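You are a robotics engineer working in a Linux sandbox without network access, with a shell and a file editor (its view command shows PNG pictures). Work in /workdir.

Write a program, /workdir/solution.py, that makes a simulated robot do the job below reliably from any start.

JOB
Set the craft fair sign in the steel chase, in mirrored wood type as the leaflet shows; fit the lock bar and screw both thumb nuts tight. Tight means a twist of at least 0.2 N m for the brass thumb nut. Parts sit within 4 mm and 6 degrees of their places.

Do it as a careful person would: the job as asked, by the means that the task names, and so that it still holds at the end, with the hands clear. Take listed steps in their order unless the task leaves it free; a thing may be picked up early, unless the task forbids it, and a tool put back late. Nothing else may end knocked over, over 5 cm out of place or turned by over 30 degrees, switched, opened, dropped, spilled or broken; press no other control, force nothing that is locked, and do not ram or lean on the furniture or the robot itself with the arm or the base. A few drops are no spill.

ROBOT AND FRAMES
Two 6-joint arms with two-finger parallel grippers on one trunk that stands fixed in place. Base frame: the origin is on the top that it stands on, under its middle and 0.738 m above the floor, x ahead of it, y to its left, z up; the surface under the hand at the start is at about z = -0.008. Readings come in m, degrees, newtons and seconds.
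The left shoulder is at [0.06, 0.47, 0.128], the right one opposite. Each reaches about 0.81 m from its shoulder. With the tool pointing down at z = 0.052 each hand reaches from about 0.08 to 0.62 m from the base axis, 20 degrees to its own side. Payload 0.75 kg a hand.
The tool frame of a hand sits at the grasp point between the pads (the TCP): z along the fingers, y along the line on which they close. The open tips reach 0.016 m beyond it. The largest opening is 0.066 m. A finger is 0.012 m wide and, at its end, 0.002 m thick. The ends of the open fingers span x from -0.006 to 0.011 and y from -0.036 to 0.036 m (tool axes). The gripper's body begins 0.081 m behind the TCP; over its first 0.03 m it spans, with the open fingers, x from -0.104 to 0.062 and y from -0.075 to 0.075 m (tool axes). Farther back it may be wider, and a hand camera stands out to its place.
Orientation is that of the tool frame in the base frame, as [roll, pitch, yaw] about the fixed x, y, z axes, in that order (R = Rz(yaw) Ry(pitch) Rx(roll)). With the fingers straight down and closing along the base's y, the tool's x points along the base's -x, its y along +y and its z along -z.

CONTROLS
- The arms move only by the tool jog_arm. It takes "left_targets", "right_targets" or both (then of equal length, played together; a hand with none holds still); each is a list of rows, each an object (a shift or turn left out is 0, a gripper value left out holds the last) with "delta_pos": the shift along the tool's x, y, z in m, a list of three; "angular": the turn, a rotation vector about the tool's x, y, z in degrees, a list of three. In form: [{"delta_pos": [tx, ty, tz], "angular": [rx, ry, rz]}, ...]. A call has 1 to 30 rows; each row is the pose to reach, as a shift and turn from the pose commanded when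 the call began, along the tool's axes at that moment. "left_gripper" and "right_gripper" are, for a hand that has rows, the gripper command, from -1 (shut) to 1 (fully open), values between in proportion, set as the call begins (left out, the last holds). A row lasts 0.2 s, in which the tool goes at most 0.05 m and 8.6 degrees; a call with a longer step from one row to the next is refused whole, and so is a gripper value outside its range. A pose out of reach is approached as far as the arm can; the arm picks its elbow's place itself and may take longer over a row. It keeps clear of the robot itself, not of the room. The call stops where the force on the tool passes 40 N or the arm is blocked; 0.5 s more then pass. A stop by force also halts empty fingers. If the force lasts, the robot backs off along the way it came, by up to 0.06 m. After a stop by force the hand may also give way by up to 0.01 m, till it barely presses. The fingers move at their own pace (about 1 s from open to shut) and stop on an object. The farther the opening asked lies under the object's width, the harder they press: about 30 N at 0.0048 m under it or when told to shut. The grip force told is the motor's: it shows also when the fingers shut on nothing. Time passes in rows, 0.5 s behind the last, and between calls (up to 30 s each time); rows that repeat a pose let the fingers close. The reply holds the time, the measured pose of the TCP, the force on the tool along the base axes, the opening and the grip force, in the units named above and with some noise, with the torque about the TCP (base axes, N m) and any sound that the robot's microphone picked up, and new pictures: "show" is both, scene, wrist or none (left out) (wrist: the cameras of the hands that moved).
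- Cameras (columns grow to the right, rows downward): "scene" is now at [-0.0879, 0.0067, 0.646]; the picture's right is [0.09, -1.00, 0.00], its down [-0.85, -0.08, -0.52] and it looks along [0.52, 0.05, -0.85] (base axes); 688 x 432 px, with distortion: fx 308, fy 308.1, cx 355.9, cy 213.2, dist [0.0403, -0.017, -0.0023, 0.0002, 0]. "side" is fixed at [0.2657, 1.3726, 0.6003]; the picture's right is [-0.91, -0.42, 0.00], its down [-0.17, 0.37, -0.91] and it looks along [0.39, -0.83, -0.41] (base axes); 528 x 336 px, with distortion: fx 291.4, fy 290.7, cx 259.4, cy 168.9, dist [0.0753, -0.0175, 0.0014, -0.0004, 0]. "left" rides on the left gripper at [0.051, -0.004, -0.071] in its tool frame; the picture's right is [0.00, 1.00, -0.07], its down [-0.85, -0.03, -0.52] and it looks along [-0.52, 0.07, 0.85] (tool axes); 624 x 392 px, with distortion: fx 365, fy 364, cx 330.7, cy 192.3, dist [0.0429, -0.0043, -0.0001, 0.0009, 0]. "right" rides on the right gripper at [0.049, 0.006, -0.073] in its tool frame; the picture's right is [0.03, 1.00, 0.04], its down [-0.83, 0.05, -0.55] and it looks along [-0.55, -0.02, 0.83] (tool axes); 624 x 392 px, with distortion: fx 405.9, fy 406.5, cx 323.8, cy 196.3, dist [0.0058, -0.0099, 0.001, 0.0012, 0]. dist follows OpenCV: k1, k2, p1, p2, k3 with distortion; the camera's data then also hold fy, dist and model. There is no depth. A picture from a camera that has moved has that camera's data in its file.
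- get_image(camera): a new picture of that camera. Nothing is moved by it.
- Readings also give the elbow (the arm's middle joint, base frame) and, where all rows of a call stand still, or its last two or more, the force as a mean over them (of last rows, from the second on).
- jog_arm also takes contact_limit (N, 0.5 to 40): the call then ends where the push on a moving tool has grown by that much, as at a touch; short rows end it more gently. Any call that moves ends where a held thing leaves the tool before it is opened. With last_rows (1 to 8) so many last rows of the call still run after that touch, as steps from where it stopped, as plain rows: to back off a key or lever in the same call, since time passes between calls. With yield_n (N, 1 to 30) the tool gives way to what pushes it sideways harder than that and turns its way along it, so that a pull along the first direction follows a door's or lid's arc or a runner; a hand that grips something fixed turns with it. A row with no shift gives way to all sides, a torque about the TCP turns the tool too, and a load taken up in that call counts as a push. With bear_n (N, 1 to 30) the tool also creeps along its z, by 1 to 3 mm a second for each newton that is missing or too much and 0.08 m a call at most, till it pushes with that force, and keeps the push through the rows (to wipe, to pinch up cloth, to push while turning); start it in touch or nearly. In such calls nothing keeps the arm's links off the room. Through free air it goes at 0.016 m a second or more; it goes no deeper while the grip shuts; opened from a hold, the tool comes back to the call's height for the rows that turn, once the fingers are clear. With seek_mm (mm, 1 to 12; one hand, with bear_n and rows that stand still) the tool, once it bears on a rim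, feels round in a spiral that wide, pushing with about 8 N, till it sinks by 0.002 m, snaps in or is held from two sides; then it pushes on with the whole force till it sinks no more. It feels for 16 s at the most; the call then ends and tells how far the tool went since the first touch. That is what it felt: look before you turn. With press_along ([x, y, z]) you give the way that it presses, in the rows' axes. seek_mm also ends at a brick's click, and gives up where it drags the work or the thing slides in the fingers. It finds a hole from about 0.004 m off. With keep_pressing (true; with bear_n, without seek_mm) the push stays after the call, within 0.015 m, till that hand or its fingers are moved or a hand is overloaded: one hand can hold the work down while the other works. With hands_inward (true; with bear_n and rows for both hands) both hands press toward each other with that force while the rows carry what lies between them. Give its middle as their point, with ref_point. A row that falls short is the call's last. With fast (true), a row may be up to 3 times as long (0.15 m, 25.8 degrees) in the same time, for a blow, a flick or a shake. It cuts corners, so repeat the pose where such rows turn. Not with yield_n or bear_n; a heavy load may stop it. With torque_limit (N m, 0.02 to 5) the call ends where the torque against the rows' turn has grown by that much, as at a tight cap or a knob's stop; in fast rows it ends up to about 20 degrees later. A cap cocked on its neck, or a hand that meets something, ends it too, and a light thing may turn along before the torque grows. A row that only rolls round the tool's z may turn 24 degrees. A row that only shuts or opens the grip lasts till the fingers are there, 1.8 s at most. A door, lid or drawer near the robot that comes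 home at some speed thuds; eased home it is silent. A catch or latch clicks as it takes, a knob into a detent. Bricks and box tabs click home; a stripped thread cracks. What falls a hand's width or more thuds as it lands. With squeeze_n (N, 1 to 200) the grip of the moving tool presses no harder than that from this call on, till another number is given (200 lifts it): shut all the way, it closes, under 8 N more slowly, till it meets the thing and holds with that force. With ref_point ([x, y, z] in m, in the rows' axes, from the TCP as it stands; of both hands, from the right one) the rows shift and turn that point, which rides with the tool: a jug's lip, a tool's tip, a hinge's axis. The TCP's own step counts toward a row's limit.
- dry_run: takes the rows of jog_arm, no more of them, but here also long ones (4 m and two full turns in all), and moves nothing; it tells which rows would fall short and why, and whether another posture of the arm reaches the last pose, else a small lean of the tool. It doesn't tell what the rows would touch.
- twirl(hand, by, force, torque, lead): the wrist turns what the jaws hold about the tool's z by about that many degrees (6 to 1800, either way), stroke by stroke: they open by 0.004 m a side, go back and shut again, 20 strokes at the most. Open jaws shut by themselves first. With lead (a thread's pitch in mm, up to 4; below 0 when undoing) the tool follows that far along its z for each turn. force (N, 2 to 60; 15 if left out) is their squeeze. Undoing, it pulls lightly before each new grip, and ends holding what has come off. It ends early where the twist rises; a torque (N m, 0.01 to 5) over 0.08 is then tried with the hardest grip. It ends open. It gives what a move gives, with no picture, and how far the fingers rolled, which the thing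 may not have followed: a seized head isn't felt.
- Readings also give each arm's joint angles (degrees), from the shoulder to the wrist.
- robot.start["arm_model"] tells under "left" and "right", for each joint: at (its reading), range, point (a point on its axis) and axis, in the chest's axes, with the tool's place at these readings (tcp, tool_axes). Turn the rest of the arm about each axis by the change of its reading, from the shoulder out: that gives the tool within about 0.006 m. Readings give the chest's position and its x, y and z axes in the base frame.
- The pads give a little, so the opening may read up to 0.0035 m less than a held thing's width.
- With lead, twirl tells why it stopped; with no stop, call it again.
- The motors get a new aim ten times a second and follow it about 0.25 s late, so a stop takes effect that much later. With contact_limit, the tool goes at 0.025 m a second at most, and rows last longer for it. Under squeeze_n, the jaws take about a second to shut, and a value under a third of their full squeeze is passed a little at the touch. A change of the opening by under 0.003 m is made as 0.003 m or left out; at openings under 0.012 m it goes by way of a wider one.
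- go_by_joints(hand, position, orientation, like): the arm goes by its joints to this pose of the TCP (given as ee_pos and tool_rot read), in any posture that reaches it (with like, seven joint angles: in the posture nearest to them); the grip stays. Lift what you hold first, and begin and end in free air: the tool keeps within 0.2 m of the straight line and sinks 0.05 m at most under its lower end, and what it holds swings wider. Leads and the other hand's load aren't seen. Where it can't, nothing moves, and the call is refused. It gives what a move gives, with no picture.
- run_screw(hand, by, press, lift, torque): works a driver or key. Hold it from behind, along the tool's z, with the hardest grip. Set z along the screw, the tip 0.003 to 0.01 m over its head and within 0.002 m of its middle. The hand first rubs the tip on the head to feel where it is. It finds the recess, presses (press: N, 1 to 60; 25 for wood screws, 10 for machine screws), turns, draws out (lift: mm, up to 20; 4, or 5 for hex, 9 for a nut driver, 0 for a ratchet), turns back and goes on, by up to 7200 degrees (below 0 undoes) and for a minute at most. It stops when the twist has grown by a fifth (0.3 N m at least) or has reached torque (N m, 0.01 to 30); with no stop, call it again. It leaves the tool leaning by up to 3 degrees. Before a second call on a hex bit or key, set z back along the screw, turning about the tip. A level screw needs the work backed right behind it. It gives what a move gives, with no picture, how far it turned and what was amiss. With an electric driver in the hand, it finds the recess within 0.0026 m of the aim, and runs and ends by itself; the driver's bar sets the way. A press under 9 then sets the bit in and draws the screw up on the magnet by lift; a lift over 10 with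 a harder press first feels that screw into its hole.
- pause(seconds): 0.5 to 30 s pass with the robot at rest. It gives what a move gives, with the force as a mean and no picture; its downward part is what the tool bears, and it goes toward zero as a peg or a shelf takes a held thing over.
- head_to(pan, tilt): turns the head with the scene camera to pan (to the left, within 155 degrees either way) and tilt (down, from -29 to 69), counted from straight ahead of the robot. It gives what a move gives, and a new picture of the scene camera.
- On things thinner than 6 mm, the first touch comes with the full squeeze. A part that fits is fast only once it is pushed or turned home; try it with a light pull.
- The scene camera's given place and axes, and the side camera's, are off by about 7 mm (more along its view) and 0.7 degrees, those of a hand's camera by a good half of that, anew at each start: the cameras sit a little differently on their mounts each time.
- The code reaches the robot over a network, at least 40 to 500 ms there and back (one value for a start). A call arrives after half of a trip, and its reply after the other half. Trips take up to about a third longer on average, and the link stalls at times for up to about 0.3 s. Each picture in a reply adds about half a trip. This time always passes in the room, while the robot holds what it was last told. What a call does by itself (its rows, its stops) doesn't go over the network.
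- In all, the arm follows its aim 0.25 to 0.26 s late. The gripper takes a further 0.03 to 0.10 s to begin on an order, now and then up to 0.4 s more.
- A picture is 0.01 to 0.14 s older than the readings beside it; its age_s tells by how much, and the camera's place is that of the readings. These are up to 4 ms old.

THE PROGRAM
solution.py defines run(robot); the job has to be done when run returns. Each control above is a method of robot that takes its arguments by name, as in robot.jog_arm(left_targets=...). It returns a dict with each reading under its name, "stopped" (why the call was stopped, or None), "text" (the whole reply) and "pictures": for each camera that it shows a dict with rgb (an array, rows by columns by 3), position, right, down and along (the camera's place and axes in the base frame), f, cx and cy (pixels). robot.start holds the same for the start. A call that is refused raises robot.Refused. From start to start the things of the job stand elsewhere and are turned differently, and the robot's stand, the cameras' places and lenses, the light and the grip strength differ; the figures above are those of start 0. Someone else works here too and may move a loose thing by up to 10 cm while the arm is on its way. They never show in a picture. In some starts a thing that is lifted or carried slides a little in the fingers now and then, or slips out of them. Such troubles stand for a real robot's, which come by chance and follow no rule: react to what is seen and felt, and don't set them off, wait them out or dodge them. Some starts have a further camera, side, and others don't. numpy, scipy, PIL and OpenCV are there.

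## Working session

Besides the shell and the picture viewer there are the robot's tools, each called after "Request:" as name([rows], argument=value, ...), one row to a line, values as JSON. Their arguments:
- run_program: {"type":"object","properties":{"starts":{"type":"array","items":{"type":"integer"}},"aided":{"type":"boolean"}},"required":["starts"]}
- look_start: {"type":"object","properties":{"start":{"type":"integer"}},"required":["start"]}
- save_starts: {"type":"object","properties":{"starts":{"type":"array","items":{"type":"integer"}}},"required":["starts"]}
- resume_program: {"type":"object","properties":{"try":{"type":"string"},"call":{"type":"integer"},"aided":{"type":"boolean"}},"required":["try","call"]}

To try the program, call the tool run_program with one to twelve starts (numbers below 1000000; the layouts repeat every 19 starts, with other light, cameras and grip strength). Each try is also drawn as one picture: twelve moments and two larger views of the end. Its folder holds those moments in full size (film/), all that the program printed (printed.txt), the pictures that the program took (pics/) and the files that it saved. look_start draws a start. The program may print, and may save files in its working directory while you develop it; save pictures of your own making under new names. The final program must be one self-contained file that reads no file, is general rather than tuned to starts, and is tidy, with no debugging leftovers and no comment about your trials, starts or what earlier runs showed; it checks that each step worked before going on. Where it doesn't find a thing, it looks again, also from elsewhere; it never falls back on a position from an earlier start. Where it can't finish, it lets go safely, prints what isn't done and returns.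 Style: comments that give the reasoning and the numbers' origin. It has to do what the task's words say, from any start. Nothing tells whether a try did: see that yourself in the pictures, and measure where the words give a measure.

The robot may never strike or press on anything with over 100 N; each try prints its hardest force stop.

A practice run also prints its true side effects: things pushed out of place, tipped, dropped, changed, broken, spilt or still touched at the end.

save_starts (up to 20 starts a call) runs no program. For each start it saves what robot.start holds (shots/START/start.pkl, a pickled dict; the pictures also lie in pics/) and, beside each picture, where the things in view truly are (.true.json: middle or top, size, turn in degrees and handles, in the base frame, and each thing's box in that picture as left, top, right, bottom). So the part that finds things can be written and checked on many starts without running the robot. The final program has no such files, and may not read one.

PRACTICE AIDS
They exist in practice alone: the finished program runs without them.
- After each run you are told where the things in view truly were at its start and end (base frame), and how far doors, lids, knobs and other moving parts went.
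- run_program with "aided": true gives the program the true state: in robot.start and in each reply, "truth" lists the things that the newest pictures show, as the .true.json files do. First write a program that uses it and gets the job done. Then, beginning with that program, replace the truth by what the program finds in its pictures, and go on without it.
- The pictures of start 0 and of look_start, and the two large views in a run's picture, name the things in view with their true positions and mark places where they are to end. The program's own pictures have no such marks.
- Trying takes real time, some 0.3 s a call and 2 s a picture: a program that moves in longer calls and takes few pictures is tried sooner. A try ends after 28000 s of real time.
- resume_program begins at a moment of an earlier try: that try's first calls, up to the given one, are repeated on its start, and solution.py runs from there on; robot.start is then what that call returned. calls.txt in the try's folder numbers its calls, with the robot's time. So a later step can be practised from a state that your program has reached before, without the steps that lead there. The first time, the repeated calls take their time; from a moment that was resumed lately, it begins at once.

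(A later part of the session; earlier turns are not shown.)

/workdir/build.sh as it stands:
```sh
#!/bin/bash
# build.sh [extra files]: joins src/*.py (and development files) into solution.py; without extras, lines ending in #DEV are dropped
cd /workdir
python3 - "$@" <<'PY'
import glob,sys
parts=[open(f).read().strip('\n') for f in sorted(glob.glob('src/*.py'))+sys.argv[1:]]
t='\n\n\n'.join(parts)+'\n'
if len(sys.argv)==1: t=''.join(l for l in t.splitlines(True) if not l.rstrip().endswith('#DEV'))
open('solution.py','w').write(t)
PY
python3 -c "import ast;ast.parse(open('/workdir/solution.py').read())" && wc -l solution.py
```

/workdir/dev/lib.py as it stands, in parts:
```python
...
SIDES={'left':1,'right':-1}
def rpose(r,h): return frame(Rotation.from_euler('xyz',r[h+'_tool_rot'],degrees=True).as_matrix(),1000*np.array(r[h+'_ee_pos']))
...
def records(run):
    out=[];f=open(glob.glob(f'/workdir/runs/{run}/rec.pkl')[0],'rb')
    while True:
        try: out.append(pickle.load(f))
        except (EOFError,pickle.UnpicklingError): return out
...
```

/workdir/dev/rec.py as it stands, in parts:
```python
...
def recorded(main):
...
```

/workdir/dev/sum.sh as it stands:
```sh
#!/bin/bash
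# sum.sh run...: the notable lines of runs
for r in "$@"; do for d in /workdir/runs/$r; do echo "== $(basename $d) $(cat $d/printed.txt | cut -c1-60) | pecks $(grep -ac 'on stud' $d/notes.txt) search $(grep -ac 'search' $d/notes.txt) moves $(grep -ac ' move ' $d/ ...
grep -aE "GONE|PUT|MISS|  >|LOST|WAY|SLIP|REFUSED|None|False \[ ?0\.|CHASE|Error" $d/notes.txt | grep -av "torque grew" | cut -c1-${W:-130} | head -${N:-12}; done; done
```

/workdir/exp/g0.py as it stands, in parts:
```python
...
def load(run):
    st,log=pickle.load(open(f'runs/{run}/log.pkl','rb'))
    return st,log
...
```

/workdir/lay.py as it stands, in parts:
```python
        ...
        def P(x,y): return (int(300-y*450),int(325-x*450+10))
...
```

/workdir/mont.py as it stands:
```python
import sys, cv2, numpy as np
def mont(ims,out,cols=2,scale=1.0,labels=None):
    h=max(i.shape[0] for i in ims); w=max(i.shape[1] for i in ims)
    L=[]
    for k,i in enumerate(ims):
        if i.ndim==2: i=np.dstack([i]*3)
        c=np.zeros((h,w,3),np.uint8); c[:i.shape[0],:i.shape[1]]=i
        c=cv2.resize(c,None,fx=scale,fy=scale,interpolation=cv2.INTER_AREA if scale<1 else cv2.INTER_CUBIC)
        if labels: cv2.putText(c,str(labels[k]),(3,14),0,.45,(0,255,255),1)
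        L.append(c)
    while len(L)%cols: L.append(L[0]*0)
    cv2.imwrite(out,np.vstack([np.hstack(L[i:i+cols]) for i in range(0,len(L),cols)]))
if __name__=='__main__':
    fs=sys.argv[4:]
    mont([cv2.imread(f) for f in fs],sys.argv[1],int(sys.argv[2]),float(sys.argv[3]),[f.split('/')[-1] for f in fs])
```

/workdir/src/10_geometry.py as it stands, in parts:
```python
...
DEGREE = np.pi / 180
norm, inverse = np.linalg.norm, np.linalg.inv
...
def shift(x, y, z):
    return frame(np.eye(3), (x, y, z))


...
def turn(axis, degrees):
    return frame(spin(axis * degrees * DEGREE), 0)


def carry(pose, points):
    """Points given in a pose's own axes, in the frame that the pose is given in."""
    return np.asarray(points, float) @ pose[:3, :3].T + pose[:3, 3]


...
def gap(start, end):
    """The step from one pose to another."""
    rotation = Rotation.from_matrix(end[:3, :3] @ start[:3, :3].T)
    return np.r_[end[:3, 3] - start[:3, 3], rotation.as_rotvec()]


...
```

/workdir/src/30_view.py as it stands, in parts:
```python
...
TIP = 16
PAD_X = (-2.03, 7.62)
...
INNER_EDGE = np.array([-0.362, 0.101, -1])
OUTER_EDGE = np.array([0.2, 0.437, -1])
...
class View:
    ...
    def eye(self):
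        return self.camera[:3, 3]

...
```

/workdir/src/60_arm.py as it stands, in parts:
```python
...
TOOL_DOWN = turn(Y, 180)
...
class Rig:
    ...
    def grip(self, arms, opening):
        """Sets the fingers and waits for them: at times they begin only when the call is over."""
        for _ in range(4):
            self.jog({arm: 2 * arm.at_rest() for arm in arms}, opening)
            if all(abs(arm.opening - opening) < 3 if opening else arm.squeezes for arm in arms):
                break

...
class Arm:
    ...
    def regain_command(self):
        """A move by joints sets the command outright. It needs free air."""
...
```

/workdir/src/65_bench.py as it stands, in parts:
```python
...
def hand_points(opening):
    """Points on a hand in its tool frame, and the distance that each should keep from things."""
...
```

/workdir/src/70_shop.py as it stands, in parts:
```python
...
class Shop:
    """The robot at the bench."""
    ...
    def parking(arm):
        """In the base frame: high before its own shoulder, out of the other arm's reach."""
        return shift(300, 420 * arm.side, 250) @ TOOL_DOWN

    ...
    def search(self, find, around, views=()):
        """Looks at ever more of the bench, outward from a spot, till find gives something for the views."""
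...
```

```bash
cd /workdir && N=8 dev/sum.sh '023_*'; head -30 runs/023_start1/notes.txt | cut -c1-150; head -20 runs/023_start3/notes.txt | cut -c1-150
```

```text
== 023_start1 Not done: the type would not go into the chase. 9 of 10 bloc | pecks 0 search 0 moves 45 strokes 0 | 
65   > jog_arm left hand out of reach, approached as far as the arm can: row 10 (row 10: the arm would meet the robot's body; shor
65   MISSED
72   > jog_arm left hand out of reach, approached as far as the arm can: row 10 (row 10: the arm would meet the robot's body; shor
72   MISSED
79   > jog_arm left hand out of reach, approached as far as the arm can: row 10 (row 10: the arm would meet the robot's body; shor
79   MISSED
86   > jog_arm left hand out of reach, approached as far as the arm can: row 10 (row 10: the arm would meet the robot's body; shor
86   MISSED
== 023_start10 The sign is set, the lock bar is on and both thumb nuts are  | pecks 3 search 4 moves 23 strokes 17 | / 0.34 0.54 / / / 0.18 0.29 0.38 0.38 0.34 0.31 0.26 0.07 0.07 0.26 0.47 
206   PUT AWAY [34.9]
466   GONE
568   CHASE [-12.95  -0.74   3.61] 0.73
== 023_start11 The sign is set, the lock bar is on and both thumb nuts are  | pecks 3 search 2 moves 17 strokes 14 | / 0.22 0.34 0.35 0.37 0.46 / / 0.00 0.18 0.30 0.34 0.43 
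== 023_start15 The sign is set, the lock bar is on and both thumb nuts are  | pecks 3 search 4 moves 18 strokes 14 | / 0.21 0.22 0.20 0.19 0.30 0.30 0.43 / 0.27 0.13 0.12 0.10 0.29 0.36 0.48 
89   placed False [0. 0. 0. 0. 0. 0.]
246   placed False [ 0.    0.01 -1.24 -2.84  0.09 -0.  ]
== 023_start3 Not done: the type would not go into the chase. 10 of 10 blo | pecks 0 search 0 moves 45 strokes 0 | 
47   > jog_arm left hand out of reach, approached as far as the arm can: row 10 (row 10: the arm would meet the robot's body; shor
47   MISSED
54   > jog_arm left hand out of reach, approached as far as the arm can: row 10 (row 10: the arm would meet the robot's body; shor
54   MISSED
61   > jog_arm left hand out of reach, approached as far as the arm can: row 9 (row 9: the arm would meet the robot's body; short 
61   MISSED
68   > jog_arm left hand out of reach, approached as far as the arm can: row 10 (row 10: the arm would meet the robot's body; shor
68   MISSED
== 023_start5 The sign is set, the lock bar is on and both thumb nuts are  | pecks 3 search 0 moves 15 strokes 16 | / 0.27 0.45 / 0.14 0.06 0.14 0.40 0.57 
== 023_start8 The sign is set, the lock bar is on and both thumb nuts are  | pecks 3 search 1 moves 24 strokes 18 | / 0.29 0.38 0.34 0.41 0.33 0.22 0.09 0.01 0.30 -0.02 0.24 0.47 / / 0.34 0.38 0.37 0.35 0.26 0.16 0.14 0.08 0.17 0.33 0.54 
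67   held None None
67   PUT AWAY [34.6]
402   CHASE [-0.17 -0.03 -0.08] 0.59
467   CHASE [-0.11  0.1   0.01] 0.53
503   CHASE [ 1.66  0.24 -0.6 ] 0.64
507   CHASE [-0.6   7.99 -0.27] 0.60
== 023_start9 The sign is set, the lock bar is on and both thumb nuts are  | pecks 5 search 3 moves 19 strokes 16 | / / / 0.09 0.15 0.24 0.33 0.38 0.38 0.31 0.29 0.22 0.26 0.15 0.11 0.08 0.24 0.37 0.37 0.34 0.31 0.18 0.09 0.06 0.26 0.44 / / / / 0.04 0.23 0.31 0.44 
276   > jog_arm stopped in row 10 (left hand): the held thing left the tool; the commanded pose is now the measured one
276   PUT AWAY [0.0]
447   > jog_arm stopped in row 9 (left hand): the held thing left the tool; the commanded pose is now the measured one
447   PUT AWAY [0.0]
472   > jog_arm stopped in row 7 (right hand): the held thing left the tool; the commanded pose is now the measured one
472   PUT AWAY [0.0]
29 mount [ 3.54  1.23 -1.54 -0.11  0.4  -0.34] 1.00 0.06
42 mount [ 5.51  3.35 -5.26  0.01 -0.09  0.03] 1.00 0.06
42 survey 0.98 FRFTRAA*CI 2 1
42 move letter R [-56. 288.  11.] 0 left True [-40. 107.   8.] tilt 0 0
47   down [-1.97  0.35 -0.46]
49   shut -1.2 [-0.47  0.6  -0.93] 30.4
53   held [-1.49 -0.36 -0.51  1.29 -0.91  0.67] 0.81
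53   chase [ 0.17  0.   -0.02] 0.63 43
57   low [-4.55 -3.53  2.16]
58   home [-0.85 -0.79  0.77] [-2.3, -0.8, 8.3]
61   chase [0.04 0.07 0.02] 0.77 85
61   placed True [-0.58 -0.15 -0.    0.    0.    0.01]
61   off 0 [-0.58 -0.23 -0.    0.01]
61 move letter I [-156.  292.   11.] 0 left True [-39.  88.   8.] tilt 0 0
65   > jog_arm left hand out of reach, approached as far as the arm can: row 10 (row 10: the arm would meet the robot's body; short by 0.005 m and 0.0
65   down [-1.39  0.19 13.54]
65   MISSED
67 move letter I [-156.  292.   11.] 0 left True [-39.  88.   8.] tilt 0 0
72   > jog_arm left hand out of reach, approached as far as the arm can: row 10 (row 10: the arm would meet the robot's body; short by 0.005 m and 0.0
72   down [-0.56  0.49 14.46]
72   MISSED
74 move letter I [-156.  292.   11.] 0 left True [-39.  88.   8.] tilt 0 0
79   > jog_arm left hand out of reach, approached as far as the arm can: row 10 (row 10: the arm would meet the robot's body; short by 0.004 m and 0.0
79   down [-0.68  0.53 12.78]
79   MISSED
81 move letter I [-156.  292.   11.] 0 left True [-39.  88.   8.] tilt 0 0
86   > jog_arm left hand out of reach, approached as far as the arm can: row 10 (row 10: the arm would meet the robot's body; short by 0.005 m and 0.0
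86   down [-0.88  0.06 13.3 ]
86   MISSED
88 move letter I [-156.  292.   11.] 0 left True [-39.  88.   8.] tilt 0 0
29 mount [ 2.26  4.48  0.13 -0.25  0.1  -0.18] 1.00 0.08
42 mount [  3.41  -3.48 -10.06   0.3   -0.12  -0.16] 1.00 0.05
42 survey 1.00 AIFCA*RTRF 2 1
42 move letter R [-137.  300.   11.] 0 left True [-39. 110.   9.] tilt 0 0
47   > jog_arm left hand out of reach, approached as far as the arm can: row 10 (row 10: the arm would meet the robot's body; short by 0.007 m and 0.0
47   down [-0.36 -0.2  16.9 ]
47   MISSED
49 move letter R [-137.  300.   11.] 0 left True [-39. 110.   9.] tilt 0 0
54   > jog_arm left hand out of reach, approached as far as the arm can: row 10 (row 10: the arm would meet the robot's body; short by 0.007 m and 0.0
54   down [-0.13  0.19 16.09]
54   MISSED
56 move letter R [-137.  300.   11.] 0 left True [-39. 110.   9.] tilt 0 0
61   > jog_arm left hand out of reach, approached as far as the arm can: row 9 (row 9: the arm would meet the robot's body; short by 0.003 m and 0.0 d
61   down [-0.32 -0.42 17.44]
61   MISSED
63 move letter R [-137.  300.   11.] 0 left True [-39. 110.   9.] tilt 0 0
68   > jog_arm left hand out of reach, approached as far as the arm can: row 10 (row 10: the arm would meet the robot's body; short by 0.007 m and 0.0
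68   down [ 0.54  0.03 16.38]
68   MISSED
70 move letter R [-137.  300.   11.] 0 left True [-39. 110.   9.] tilt 0 0
```

```bash
cd /workdir && cat src/20_kinematics.py; cat > /tmp/a.py <<'EOF'
exec(open('/workdir/dev/lib.py').read())
for run,ns in (('023_start1',(65,72)),('023_start3',(47,54))):
    R=records(run)
    for n in ns:
        r=R[n][2];P=rpose(r,'left');print(run,n,P[:3,3],r['left_tool_rot'],r['left_joint angles'],r['left_width'],'x',P[:3,0]);print([l for l in r['text'].split('\n') if 'reach' in l])
EOF
python3 /tmp/a.py; grep -ah "robot's body" runs/*/notes.txt runs/*/printed.txt | cut -c1-60 | sort | uniq | wc -l; grep -al "robot's body" runs/*/notes.txt runs/*/printed.txt
```

```text
# ------------------------------------------------------------------------------------------------
# The arms' build
# ------------------------------------------------------------------------------------------------

# Link lengths as robot.start["arm_model"] gives them. Joints are counted from the shoulder out
# (waist, shoulder, elbow, forearm roll, wrist pitch, hand roll) and are in degrees.
UPPER_ARM = np.array([59.55, 0, 300])
FOREARM = 300
HAND = 199.7
# Inside the joints' ranges, and clear of the straight elbow and wrist, where the arm locks up.
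JOINT_LOW = np.array([-165, -60, 30, -120, 20, -165])
JOINT_HIGH = np.array([165, 65, 165, 120, 119, 165])


class Linkage:
    """The ideal arm in the robot's base frame. Side is 1 for the left arm, -1 for the right."""

    def __init__(self, side):
        self.sense = -side
        self.shoulder = np.array([60, 470 * side, 128.0])

    def chain(self, joints):
        """The tool's pose, and each joint's axis and a point on it."""
        roll = self.sense * Z
        links = zip(joints, (roll, Y, Y, roll, Y, roll), (0 * Z, UPPER_ARM, FOREARM * Z, 0 * Z, 0 * Z, HAND * Z))
        rotation, place, axes, pivots = np.eye(3), self.shoulder, [], []
        for joint, axis, link in links:
            axes.append(rotation @ axis)
            pivots.append(place)
            rotation = rotation @ spin(axis * joint * DEGREE)
            place = place + rotation @ link
        return frame(rotation, place), np.array(axes), np.array(pivots)

    def tool(self, joints):
        return self.chain(joints)[0]

    def joints(self, tool):
        """The joints for a pose, elbow up. A pose out of reach gives a straight elbow."""
        wrist = tool[:3, 3] - HAND * tool[:3, 2] - self.shoulder
        upper, crank = norm(UPPER_ARM), np.arctan2(UPPER_ARM[0], UPPER_ARM[2])
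        bend = np.arccos(np.clip((wrist @ wrist - upper**2 - FOREARM**2) / (2 * upper * FOREARM), -1, 1))
        lean = np.arctan2(norm(wrist[:2]), wrist[2])
        lean -= np.arctan2(FOREARM * np.sin(bend), upper + FOREARM * np.cos(bend))
        waist = np.arctan2(wrist[1], wrist[0])
        rest = (spin(Z * waist) @ spin(Y * (lean + bend))).T @ tool[:3, :3]
        return np.degrees([
            self.sense * waist, lean - crank, bend + crank,
            self.sense * np.arctan2(rest[1, 2], rest[0, 2]),
            np.arccos(np.clip(rest[2, 2], -1, 1)),
            self.sense * np.arctan2(rest[2, 1], -rest[2, 0])])

    def loads(self, joints):
        """The torque of the arm's weight on each joint in N m, with some 8 N for each link."""
        tool, axes, pivots = self.chain(joints)
        ends = np.vstack([pivots[1:4], tool[:3, 3]])
        levers = (ends[1:] + ends[:-1])[:, None] / 2 - pivots
        carried = np.arange(6) <= np.array([[1], [2], [4]])
        return ((np.cross(levers, -0.008 * Z) * axes).sum(axis=2) * carried).sum(axis=0)

    @staticmethod
    def friction(joints):
        """How far each joint sags from its command, and how far it trails it when it moves.

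        Both are read minus commanded angles, fitted to the level reach of the two links in m.
        """
        upper = (spin(Y * joints[1] * DEGREE) @ UPPER_ARM)[0] / 1000
        fore = FOREARM / 1000 * np.sin((joints[1] + joints[2]) * DEGREE)
        sag = np.array([0, 2.8 * upper + 2.1 * fore, 1.4 * fore, 0, 0, 0])
        trail = np.array([0.18, 0.2 + 1.9 * abs(upper + fore / 2), 0.43, 0.17, 0.25, 0.17])
        return sag, trail


def joint_room(joints):
    """How many degrees are left to the nearest limit; negative beyond it."""
    return min((joints - JOINT_LOW).min(), (JOINT_HIGH - joints).min())
023_start1 65 [196.4 374.9  47.2] [179.6, -2.5, -110.8] [31.9, -25.7, 0.0, 151.9, 3.2, 53.6, 99.2] 0.045 x [-0.35 -0.93  0.04]
["left hand out of reach, approached as far as the arm can: row 10 (row 10: the arm would meet the robot's body; short by 0.005 m and 0.0 degrees)"]
023_start1 72 [197.1 375.3  48. ] [-180.0, -2.1, -110.5] [32.1, -26.0, 0.0, 151.9, 2.6, 53.6, 100.0] 0.045 x [-0.35 -0.94  0.04]
["left hand out of reach, approached as far as the arm can: row 10 (row 10: the arm would meet the robot's body; short by 0.005 m and 0.0 degrees)"]
023_start3 47 [201.8 392.1  58. ] [-179.3, 2.1, 73.1] [26.2, -28.2, 0.0, 151.1, 2.5, 57.5, -82.1] 0.0461 x [ 0.29  0.96 -0.04]
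["left hand out of reach, approached as far as the arm can: row 10 (row 10: the arm would meet the robot's body; short by 0.007 m and 0.0 degrees)"]
023_start3 54 [202.1 392.7  57.1] [-179.3, 2.0, 72.7] [26.0, -27.9, 0.0, 151.1, 2.5, 57.2, -82.7] 0.0461 x [ 0.3   0.95 -0.03]
["left hand out of reach, approached as far as the arm can: row 10 (row 10: the arm would meet the robot's body; short by 0.007 m and 0.0 degrees)"]
89
runs/023_start1/notes.txt
runs/023_start3/notes.txt
```

View /workdir/runs/023_start3/film.png

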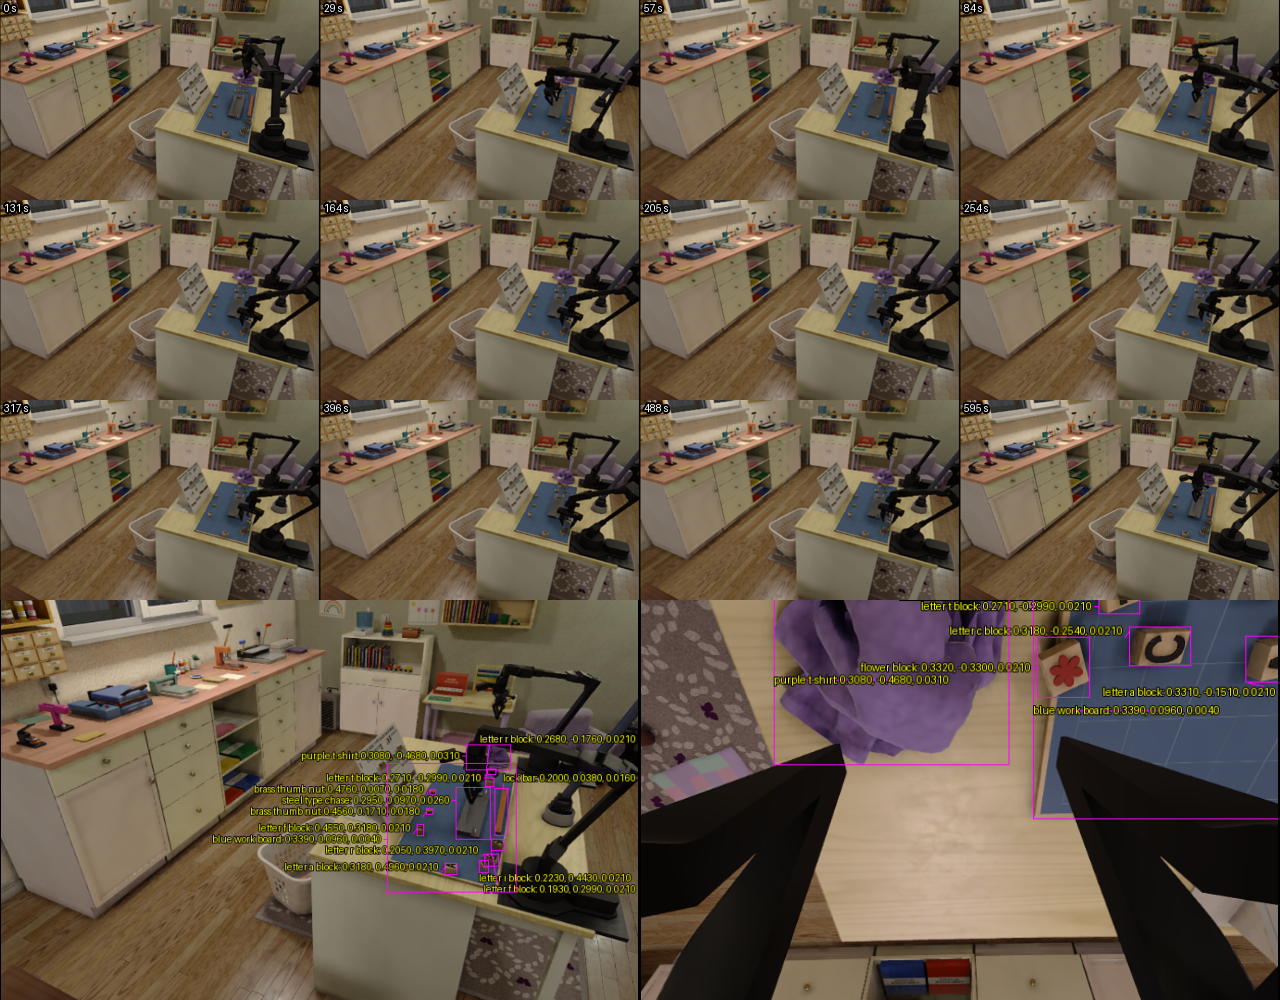

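```bash
cd /workdir && cat > dev/x.py <<'EOF'
def main(robot):
    shop=Shop(robot);rig=shop.rig
    for arm in 2*shop.arms:
        if not arm.in_step: arm.command=shop.parking(arm);arm.regain_command()
    arm=shop.arms[0];out=[]
    def dry(poses):
        steps=[gap(np.eye(4),inverse(arm.command)@p) for p in poses]
        t=_time.time()
        r=robot.robot.dry_run(**{arm.name+'_targets':[{"delta_pos":(s[:3]/1000).tolist(),"angular":(s[3:]/DEGREE).tolist()} for s in steps]})
        return r,_time.time()-t
    rig.grip([arm],45)
    def pose(r,az,z,yaw,tilt): return shift(60,470,0)@turn(Z,az)@shift(r,0,z)@turn(Y,-tilt)@turn(Z,yaw)@TOOL_DOWN
    r,t=dry([pose(r,-30,40,100,0) for r in (260,200,180,170,160,150,120,200,100,260)]);print(t,{k:v for k,v in r.items() if k not in('truth',)})
    r,t=dry([pose(r,-30,40,100,0) for r in (260,200)]);print(t,r['text'])
    r,t=dry([pose(r,-30,40,100,0) for r in (150,)]);print(t,r['text'])
run=recorded(main)
EOF
./build.sh dev/rec.py dev/x.py
```

```text
2590 solution.py
```

Request:
run_program(starts=[3], aided=true)

```text
start 3: the program ran to its end; ended at 5 s after 6 calls; force stops 0; side effects: none; picture: runs/024_start3/film.png
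truly, at the start (base frame, m): steel type chase middle [0.295, 0.097, 0.026], turned -90.0 degrees; letter r block middle [0.205, 0.397, 0.021], turned 74.0 degrees; letter i block middle [0.223, 0.443, 0.021], turned -157.0 degrees; letter a block middle [0.331, -0.151, 0.021], turned -171.0 degrees; letter f block middle [0.455, 0.318, 0.021], turned -165.0 degrees; flower block middle [0.332, -0.33, 0.021], turned -66.0 degrees; letter t block middle [0.271, -0.299, 0.021], turned 109.0 degrees; letter f block middle [0.193, 0.299, 0.021], turned -128.0 degrees; letter a block middle [0.318, 0.496, 0.021], turned -80.0 degrees; letter r block middle [0.268, -0.176, 0.021], turned -91.0 degrees; letter c block middle [0.318, -0.254, 0.021], turned 1.0 degrees; lock bar middle [0.2, 0.038, 0.016], turned 90.0 degrees; brass thumb nut middle [0.456, 0.171, 0.018], turned -130.0 degrees; brass thumb nut middle [0.476, 0.007, 0.018], turned 148.0 degrees; blue work board middle [0.339, 0.096, 0.004], turned -90.0 degrees; purple t-shirt middle [0.308, -0.468, 0.031], its own corners (two of the hem, then the upper outer ends) [[0.221, -0.476, 0.0], [0.295, -0.462, 0.0], [0.354, -0.567, -0.001], [0.25, -0.392, -0.001]], the middle of its top edge [0.396, -0.494, 0.0], 21% lying open
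truly, at the end (base frame, m): steel type chase middle [0.295, 0.097, 0.026], turned -90.0 degrees; letter r block middle [0.205, 0.397, 0.021], turned 74.0 degrees; letter i block middle [0.223, 0.443, 0.021], turned -157.0 degrees; letter a block middle [0.331, -0.151, 0.021], turned -171.0 degrees; letter f block middle [0.455, 0.318, 0.021], turned -165.0 degrees; flower block middle [0.332, -0.33, 0.021], turned -66.0 degrees; letter t block middle [0.271, -0.299, 0.021], turned 109.0 degrees; letter f block middle [0.193, 0.299, 0.021], turned -128.0 degrees; letter a block middle [0.318, 0.496, 0.021], turned -80.0 degrees; letter r block middle [0.268, -0.176, 0.021], turned -91.0 degrees; letter c block middle [0.318, -0.254, 0.021], turned 1.0 degrees; lock bar middle [0.2, 0.038, 0.016], turned 90.0 degrees; brass thumb nut middle [0.456, 0.171, 0.018], turned -130.0 degrees; brass thumb nut middle [0.476, 0.007, 0.018], turned 148.0 degrees; purple t-shirt middle [0.308, -0.468, 0.031], its own corners (two of the hem, then the upper outer ends) [[0.221, -0.476, 0.0], [0.295, -0.462, 0.0], [0.354, -0.567, -0.001], [0.25, -0.392, -0.001]], the middle of its top edge [0.396, -0.494, 0.0], 21% lying open; blue work board middle [0.339, 0.096, 0.004], turned -90.0 degrees
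0.1729285717010498 {'stopped': None, 'text': "left hand would fall short: row 5, 6, 7, 8, 9, 10 (row 5: the arm would meet the robot's body; short by 0.008 m and 0.0 degrees; another posture of the arm reaches the last pose)", 'left hand would fall short': "row 5, 6, 7, 8, 9, 10 (row 5: the arm would meet the robot's body; short by 0.008 m and 0.0 degrees; another posture of the arm reaches the last pose)", 'pictures': {}}
0.11823081970214844 every row is in reach
0.12488031387329102 left hand would fall short: row 1 (row 1: the arm would meet the robot's body; short by 0.024 m and 7.0 degrees; no clear posture reaches the last pose from here; it does with the tool turned by [-13.0, 27.0, 0.0] degrees about the base axes)
```

```bash
cd /workdir && cat > dev/x.py <<'EOF'
def main(robot):
    import re
    shop=Shop(robot);rig=shop.rig
    for arm in 2*shop.arms:
        if not arm.in_step: arm.command=shop.parking(arm);arm.regain_command()
    out=[]
    def dry(arm,poses,tag):
        steps=[gap(np.eye(4),inverse(arm.command)@p) for p in poses]
        try: t=robot.robot.dry_run(**{arm.name+'_targets':[{"delta_pos":(s[:3]/1000).tolist(),"angular":(s[3:]/DEGREE).tolist()} for s in steps]})['text']
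        except robot.Refused as e: t=str(e)
        out.append((arm.name,tag,arm.opening,np.array(poses),t))
    L,R=shop.arms
    rig.grip([L,R],45)
    def pose(c,r,az,z,yaw,tilt,side=0): return shift(*c,0)@turn(Z,az)@shift(r,0,z)@turn(Y,-tilt)@turn(X,side)@turn(Z,yaw)@TOOL_DOWN
    yaws=(-160,-135,-90,-45,0,45,90,135,160)
    for az,z,yaw,tilt in itertools.product((-70,-45,-20,0,35),(12,25,40,60,100),yaws,(0,15,35)):
        dry(L,[pose((60,470),r,az,z,yaw,tilt) for r in range(280,105,-6)],('foot',az,z,yaw,tilt,0))
    for az,z,yaw,side in itertools.product((-45,0),(15,40),yaws,(-30,30)):
        dry(L,[pose((60,470),r,az,z,yaw,0,side) for r in range(280,105,-6)],('foot',az,z,yaw,0,side))
    for az,z,yaw,tilt in itertools.product((0,30,60),(12,40,90),range(0,360,45),(-15,0,25)):
        dry(L,[pose((0,0),r,az,z,yaw,tilt) for r in range(260,55,-7)],('pole',az,z,yaw,tilt,0))
    for az,z,yaw in itertools.product((45,0),(15,40),yaws):
        dry(R,[pose((60,-470),r,az,z,yaw,0) for r in range(280,105,-6)],('foot',az,z,yaw,0,0))
    rig.grip([L,R],66)
    for az,z,yaw in itertools.product((-45,0),(12,40,100),yaws):
        dry(L,[pose((60,470),r,az,z,yaw,0) for r in range(280,105,-6)],('foot',az,z,yaw,0,0))
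    _pickle.dump(out,open('dry.pkl','wb'))
run=recorded(main)
EOF
./build.sh dev/rec.py dev/x.py
```

```text
2602 solution.py
```

Request:
run_program(starts=[3], aided=true)

```text
start 3: the program ran to its end; ended at 159 s after 1057 calls; force stops 0; side effects: none; picture: runs/025_start3/film.png
truly, at the start (base frame, m): steel type chase middle [0.295, 0.097, 0.026], turned -90.0 degrees; letter r block middle [0.205, 0.397, 0.021], turned 74.0 degrees; letter i block middle [0.223, 0.443, 0.021], turned -157.0 degrees; letter a block middle [0.331, -0.151, 0.021], turned -171.0 degrees; letter f block middle [0.455, 0.318, 0.021], turned -165.0 degrees; flower block middle [0.332, -0.33, 0.021], turned -66.0 degrees; letter t block middle [0.271, -0.299, 0.021], turned 109.0 degrees; letter f block middle [0.193, 0.299, 0.021], turned -128.0 degrees; letter a block middle [0.318, 0.496, 0.021], turned -80.0 degrees; letter r block middle [0.268, -0.176, 0.021], turned -91.0 degrees; letter c block middle [0.318, -0.254, 0.021], turned 1.0 degrees; lock bar middle [0.2, 0.038, 0.016], turned 90.0 degrees; brass thumb nut middle [0.456, 0.171, 0.018], turned -130.0 degrees; brass thumb nut middle [0.476, 0.007, 0.018], turned 148.0 degrees; blue work board middle [0.339, 0.096, 0.004], turned -90.0 degrees; purple t-shirt middle [0.308, -0.468, 0.031], its own corners (two of the hem, then the upper outer ends) [[0.221, -0.476, 0.0], [0.295, -0.462, 0.0], [0.354, -0.567, -0.001], [0.25, -0.392, -0.001]], the middle of its top edge [0.396, -0.494, 0.0], 21% lying open
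truly, at the end (base frame, m): steel type chase middle [0.295, 0.097, 0.026], turned -90.0 degrees; letter r block middle [0.205, 0.397, 0.021], turned 74.0 degrees; letter i block middle [0.223, 0.443, 0.021], turned -157.0 degrees; letter a block middle [0.331, -0.151, 0.021], turned -171.0 degrees; letter f block middle [0.455, 0.318, 0.021], turned -165.0 degrees; flower block middle [0.332, -0.33, 0.021], turned -66.0 degrees; letter t block middle [0.271, -0.299, 0.021], turned 109.0 degrees; letter f block middle [0.193, 0.299, 0.021], turned -128.0 degrees; letter a block middle [0.318, 0.496, 0.021], turned -80.0 degrees; letter r block middle [0.268, -0.176, 0.021], turned -91.0 degrees; letter c block middle [0.318, -0.254, 0.021], turned 1.0 degrees; lock bar middle [0.2, 0.038, 0.016], turned 90.0 degrees; brass thumb nut middle [0.456, 0.171, 0.018], turned -130.0 degrees; brass thumb nut middle [0.476, 0.007, 0.018], turned 148.0 degrees; purple t-shirt middle [0.308, -0.468, 0.031], its own corners (two of the hem, then the upper outer ends) [[0.221, -0.476, 0.0], [0.295, -0.462, 0.0], [0.354, -0.567, -0.001], [0.25, -0.392, -0.001]], the middle of its top edge [0.396, -0.494, 0.0], 21% lying open; blue work board middle [0.339, 0.096, 0.004], turned -90.0 degrees
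```

```bash
cd /workdir && cat > dev/t_dry.py <<'EOF'
exec(open('/workdir/dev/lib.py').read())
import re,collections
D=pickle.load(open('/workdir/runs/025_start3/dry.pkl','rb'))
def first(t):
    m=re.search(r"\(row (\d+): ([^;]*)",t);return (int(m[1])-1,m[2]) if m else (None,t)
if __name__=='__main__':
  print(collections.Counter(first(d[4])[1][:60] for d in D))
  T=collections.defaultdict(list)
  for h,(k,az,z,yaw,tilt,side),o,P,t in D:
    i,why=first(t);c=(0,0) if k=='pole' else (60,470*SIDES[h])
    T[h[0],k,round(o),side,tilt,az,z].append('  - ' if i is None else '%3d'%round(norm(P[i][:2,3]-c))+(' ' if 'body' in why else '?'))
  for k in sorted(T):
    if k[4] in(0,) and k[5] in (-45,0,30) and k[3]==0 or k[5]==-20: print(*k,''.join(T[k]))
EOF
python3 dev/t_dry.py
```

```text
Counter({"the arm would meet the robot's body": 877, 'joint 6 at its end (1 is at the shoulder)': 124, "the arm can't take that pose from this posture": 33, 'every row is in reach': 19})
l foot 45 0 0 -45 12 280?166 160 160 166 166 160 160 154 
l foot 45 0 0 -45 25 280?166 160 160 136 166 160 160 142 
l foot 45 0 0 -45 40 280?160 160 160 130 160 160 154 136 
l foot 45 0 0 -45 60 280?148 154 148 124 148 154 148 130 
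l foot 45 0 0 -45 100 280?130 136 130 118 136 136 124 112 
l foot 45 0 0 -20 12 160 160 166 166 160 160 166 166 154 
l foot 45 0 0 -20 25 142 160 160 166 136 160 160 166 148 
l foot 45 0 0 -20 40 136 154 160 160 130 154 160 160 142 
l foot 45 0 0 -20 60 130 142 148 148 124 142 154 148 136 
l foot 45 0 0 -20 100 112 124 130 130 118 130 136 130 118 
l foot 45 0 0 0 12 160 166 178 154 154 166 178 154 154 
l foot 45 0 0 0 25 148 160 154 154 130 160 154 154 148 
l foot 45 0 0 0 40 142 154 154 154 130 154 154 154 142 
l foot 45 0 0 0 60 136 148 148 142 124 148 148 142 130 
l foot 45 0 0 0 100 118 124 130 124 112 130 124 124 112 
l foot 45 0 15 -20 12 238 202 208 190 190 178 208 202 232 
l foot 45 0 15 -20 25 196 178 202 184 184 178 202 184 190 
l foot 45 0 15 -20 40 184 166 172 178 148 172 172 178 178 
l foot 45 0 15 -20 60 154 160 166 166 130 160 166 166 160 
l foot 45 0 15 -20 100 136 124 130 130 112 124 136 124 130 
l foot 45 0 35 -20 12 280?280?280?280?208 202 280?280?280?
l foot 45 0 35 -20 25 268 238 226 214 208 202 226 238 262 
l foot 45 0 35 -20 40 268 232 226 214 208 202 226 232 262 
l foot 45 0 35 -20 60 256 190 220 196 160 190 220 196 250 
l foot 45 0 35 -20 100 184 142 154 136 124 136 154 160 190 
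l foot 66 0 0 -45 12 280?172 172 166 166 172 172 166 154 
l foot 66 0 0 -45 40 280?166 166 160 124 166 166 160 136 
l foot 66 0 0 -45 100 280?136 148 136 118 142 148 130 112 
l foot 66 0 0 0 12 160 166 178 166 154 166 178 166 154 
l foot 66 0 0 0 40 148 166 166 160 130 166 166 160 142 
l foot 66 0 0 0 100 118 136 136 136 112 136 136 130 118 
l pole 45 0 0 0 12  85  92  99 260?120  92  99  92 
l pole 45 0 0 0 40  64  78  78?260?106  78  78  78 
l pole 45 0 0 0 90   -  57  85?260? 92   -  64  57 
l pole 45 0 0 30 12  85  92 260?260?120  92  99  92 
l pole 45 0 0 30 40  71  78 260?260?113  78  85  78 
l pole 45 0 0 30 90   -  57 260?260? 99   -  71  57 
r foot 45 0 0 0 15 154 154 154 160 142 154 154 160 160 
r foot 45 0 0 0 40 142 154 154 154 130 154 154 154 142 
```

```bash
cd /workdir && cat > /tmp/a.py <<'EOF'
exec(open('/workdir/dev/t_dry.py').read().split("if __name__")[0])
from scipy.optimize import minimize
L=[]
for h,tag,o,P,t in D:
    i,why=first(t)
    if 'body' in why and i>0:
        pts,m=hand_points(round(o));Q=np.array([carry(p,pts) for p in P[max(0,i-6):i+4]])
        L.append((tag,round(o),min(i,6),Q,m))
def sur(robot,p):
    far=2000;pole=norm(robot[...,:2],axis=-1);mx=robot[...,0]-60;my=abs(robot[...,1])-470;z=robot[...,2];waist=np.hypot(mx,my)
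    return np.min([pole-p[0],np.maximum(pole-p[1],z-p[2]),np.maximum(np.maximum(mx-p[3],abs(my)-p[4]),z-p[5]),np.maximum(waist-p[6],z-p[7]),np.maximum(waist-p[8],z-200)],axis=0)
def ev(p,kind):
    out=[]
    for tag,o,i,Q,m in L:
        if tag[0]!=kind: continue
        room=(sur(Q,p)-m).min(axis=1)-.5
        k=np.argmax(room<0) if (room<0).any() else len(room)
        x=k if k in(0,len(room)) else k-1+room[k-1]/(room[k-1]-room[k])
        out.append(((i-.5-x)*6,tag,o))
    return out
def rep(p,kind):
    e=ev(p,kind);x=np.array([a[0] for a in e]);print(kind,np.round(p),len(x),np.percentile(x,[0,2,5,10,25,50,75,90,100]).round(1));return e
p0=np.array([40,62,70,112,106,6,105,30,72.])
rep(p0,'foot');e=rep(p0,'pole');print(sorted(e)[:8])
for R,H,S,pl,ph in [(105,85,50,112,6),(110,85,50,125,18),(110,80,50,130,20),(115,85,55,130,20),(112,88,55,135,20),(108,90,55,135,15),(115,80,55,135,20)]:
    p=p0.copy();p[6:]=R,H,S;p[3]=pl;p[4]=pl-6;p[5]=ph;e=rep(p,'foot');print([(round(a),t[1:],o) for a,t,o in sorted(e)[:8]])
print(OUTER_EDGE,INNER_EDGE,PAD_X,TIP)
EOF
python3 /tmp/a.py
```

```text
foot [ 40.  62.  70. 112. 106.   6. 105.  30.  72.] 725 [-27.  -27.  -20.6 -10.2   7.8  27.2  33.   33.   33. ]
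pole [ 40.  62.  70. 112. 106.   6. 105.  30.  72.] 145 [15.1 15.3 17.6 20.4 31.6 33.  33.  33.  33. ]
[(np.float64(15.109674205009128), ('pole', 30, 40, 180, 25, 0), 45), (np.float64(15.109674205009128), ('pole', 60, 40, 180, 25, 0), 45), (np.float64(15.285298583925513), ('pole', 0, 40, 90, -15, 0), 45), (np.float64(15.285298583925513), ('pole', 0, 40, 270, -15, 0), 45), (np.float64(15.285298583925513), ('pole', 30, 40, 270, -15, 0), 45), (np.float64(15.28529858392552), ('pole', 60, 40, 270, -15, 0), 45), (np.float64(17.603391476743376), ('pole', 30, 12, 270, 0, 0), 45), (np.float64(17.60339147674338), ('pole', 60, 12, 270, 0, 0), 45)]
foot [ 40.  62.  70. 112. 106.   6. 105.  85.  50.] 725 [-11.2  -6.   -4.5  -1.5   6.4  24.6  33.   33.   33. ]
[(-11, (-45, 100, -90, 0, 0), 66), (-11, (-45, 100, 90, 0, 0), 66), (-11, (35, 40, -45, 0, 0), 45), (-11, (-45, 40, 45, 0, -30), 45), (-11, (0, 40, 45, 0, -30), 45), (-10, (35, 40, 90, 15, 0), 45), (-10, (35, 40, -90, 15, 0), 45), (-7, (-45, 60, 90, 0, 0), 45)]
foot [ 40.  62.  70. 125. 119.  18. 110.  85.  50.] 725 [-6.3 -2.5  0.5  3.5 11.2 26.3 33.  33.  33. ]
[(-6, (-45, 100, -90, 0, 0), 66), (-6, (-45, 100, 90, 0, 0), 66), (-6, (35, 40, -45, 0, 0), 45), (-5, (0, 40, 45, 0, -30), 45), (-5, (35, 40, 90, 15, 0), 45), (-4, (-45, 100, -90, 0, 0), 45), (-4, (35, 100, -90, 0, 0), 45), (-4, (35, 100, 90, 0, 0), 45)]
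foot [ 40.  62.  70. 130. 124.  20. 110.  80.  50.] 725 [-18.   -4.9  -1.3   1.8   9.5  24.4  33.   33.   33. ]
[(-18, (-45, 100, 90, 0, 0), 66), (-18, (-45, 100, -90, 0, 0), 66), (-14, (0, 12, -90, 0, 0), 45), (-14, (0, 12, 90, 0, 0), 45), (-7, (35, 40, -45, 0, 0), 45), (-6, (35, 100, -90, 0, 0), 45), (-6, (-45, 100, 90, 0, 0), 45), (-6, (35, 100, 90, 0, 0), 45)]
foot [ 40.  62.  70. 130. 124.  20. 115.  85.  55.] 725 [-0.6  3.2  5.4  8.5 16.1 32.2 33.  33.  33. ]
[(-1, (35, 40, -45, 0, 0), 45), (-1, (-45, 100, -90, 0, 0), 66), (-1, (-45, 100, 90, 0, 0), 66), (0, (0, 40, 45, 0, -30), 45), (0, (-45, 100, 90, 0, 0), 45), (0, (-45, 100, -90, 0, 0), 45), (0, (35, 100, -90, 0, 0), 45), (0, (35, 100, 90, 0, 0), 45)]
foot [ 40.  62.  70. 135. 129.  20. 112.  88.  55.] 725 [-3.7  1.9  3.8  8.3 16.1 33.  33.  33.  33. ]
[(-4, (35, 40, -45, 0, 0), 45), (-2, (-45, 100, -90, 0, 0), 66), (-2, (-45, 100, 90, 0, 0), 66), (-1, (0, 40, 0, 0, 0), 66), (0, (35, 100, 90, 0, 0), 45), (0, (-45, 100, 90, 0, 0), 45), (0, (-45, 100, -90, 0, 0), 45), (0, (35, 100, -90, 0, 0), 45)]
foot [ 40.  62.  70. 135. 129.  15. 108.  90.  55.] 725 [-7.8 -1.8  1.   4.2 12.4 33.  33.  33.  33. ]
[(-8, (35, 40, -45, 0, 0), 45), (-4, (-45, 100, -90, 0, 0), 66), (-4, (-45, 100, 90, 0, 0), 66), (-4, (35, 40, 90, 15, 0), 45), (-4, (35, 40, -90, 15, 0), 45), (-2, (-45, 40, 45, 0, 0), 66), (-2, (0, 40, 45, 0, 0), 66), (-2, (35, 40, 0, 0, 0), 45)]
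foot [ 40.  62.  70. 135. 129.  20. 115.  80.  55.] 725 [-12.9   0.1   4.2   7.   14.5  29.7  33.   33.   33. ]
[(-13, (-45, 100, 90, 0, 0), 66), (-13, (-45, 100, -90, 0, 0), 66), (-9, (0, 12, -90, 0, 0), 45), (-9, (0, 12, 90, 0, 0), 45), (-1, (35, 40, -45, 0, 0), 45), (-1, (35, 100, 90, 0, 0), 45), (-1, (-45, 100, 90, 0, 0), 45), (-1, (0, 100, -90, 0, 0), 66)]
[ 0.2   0.44 -1.  ] [-0.36  0.1  -1.  ] (-2.03, 7.62) 16
```

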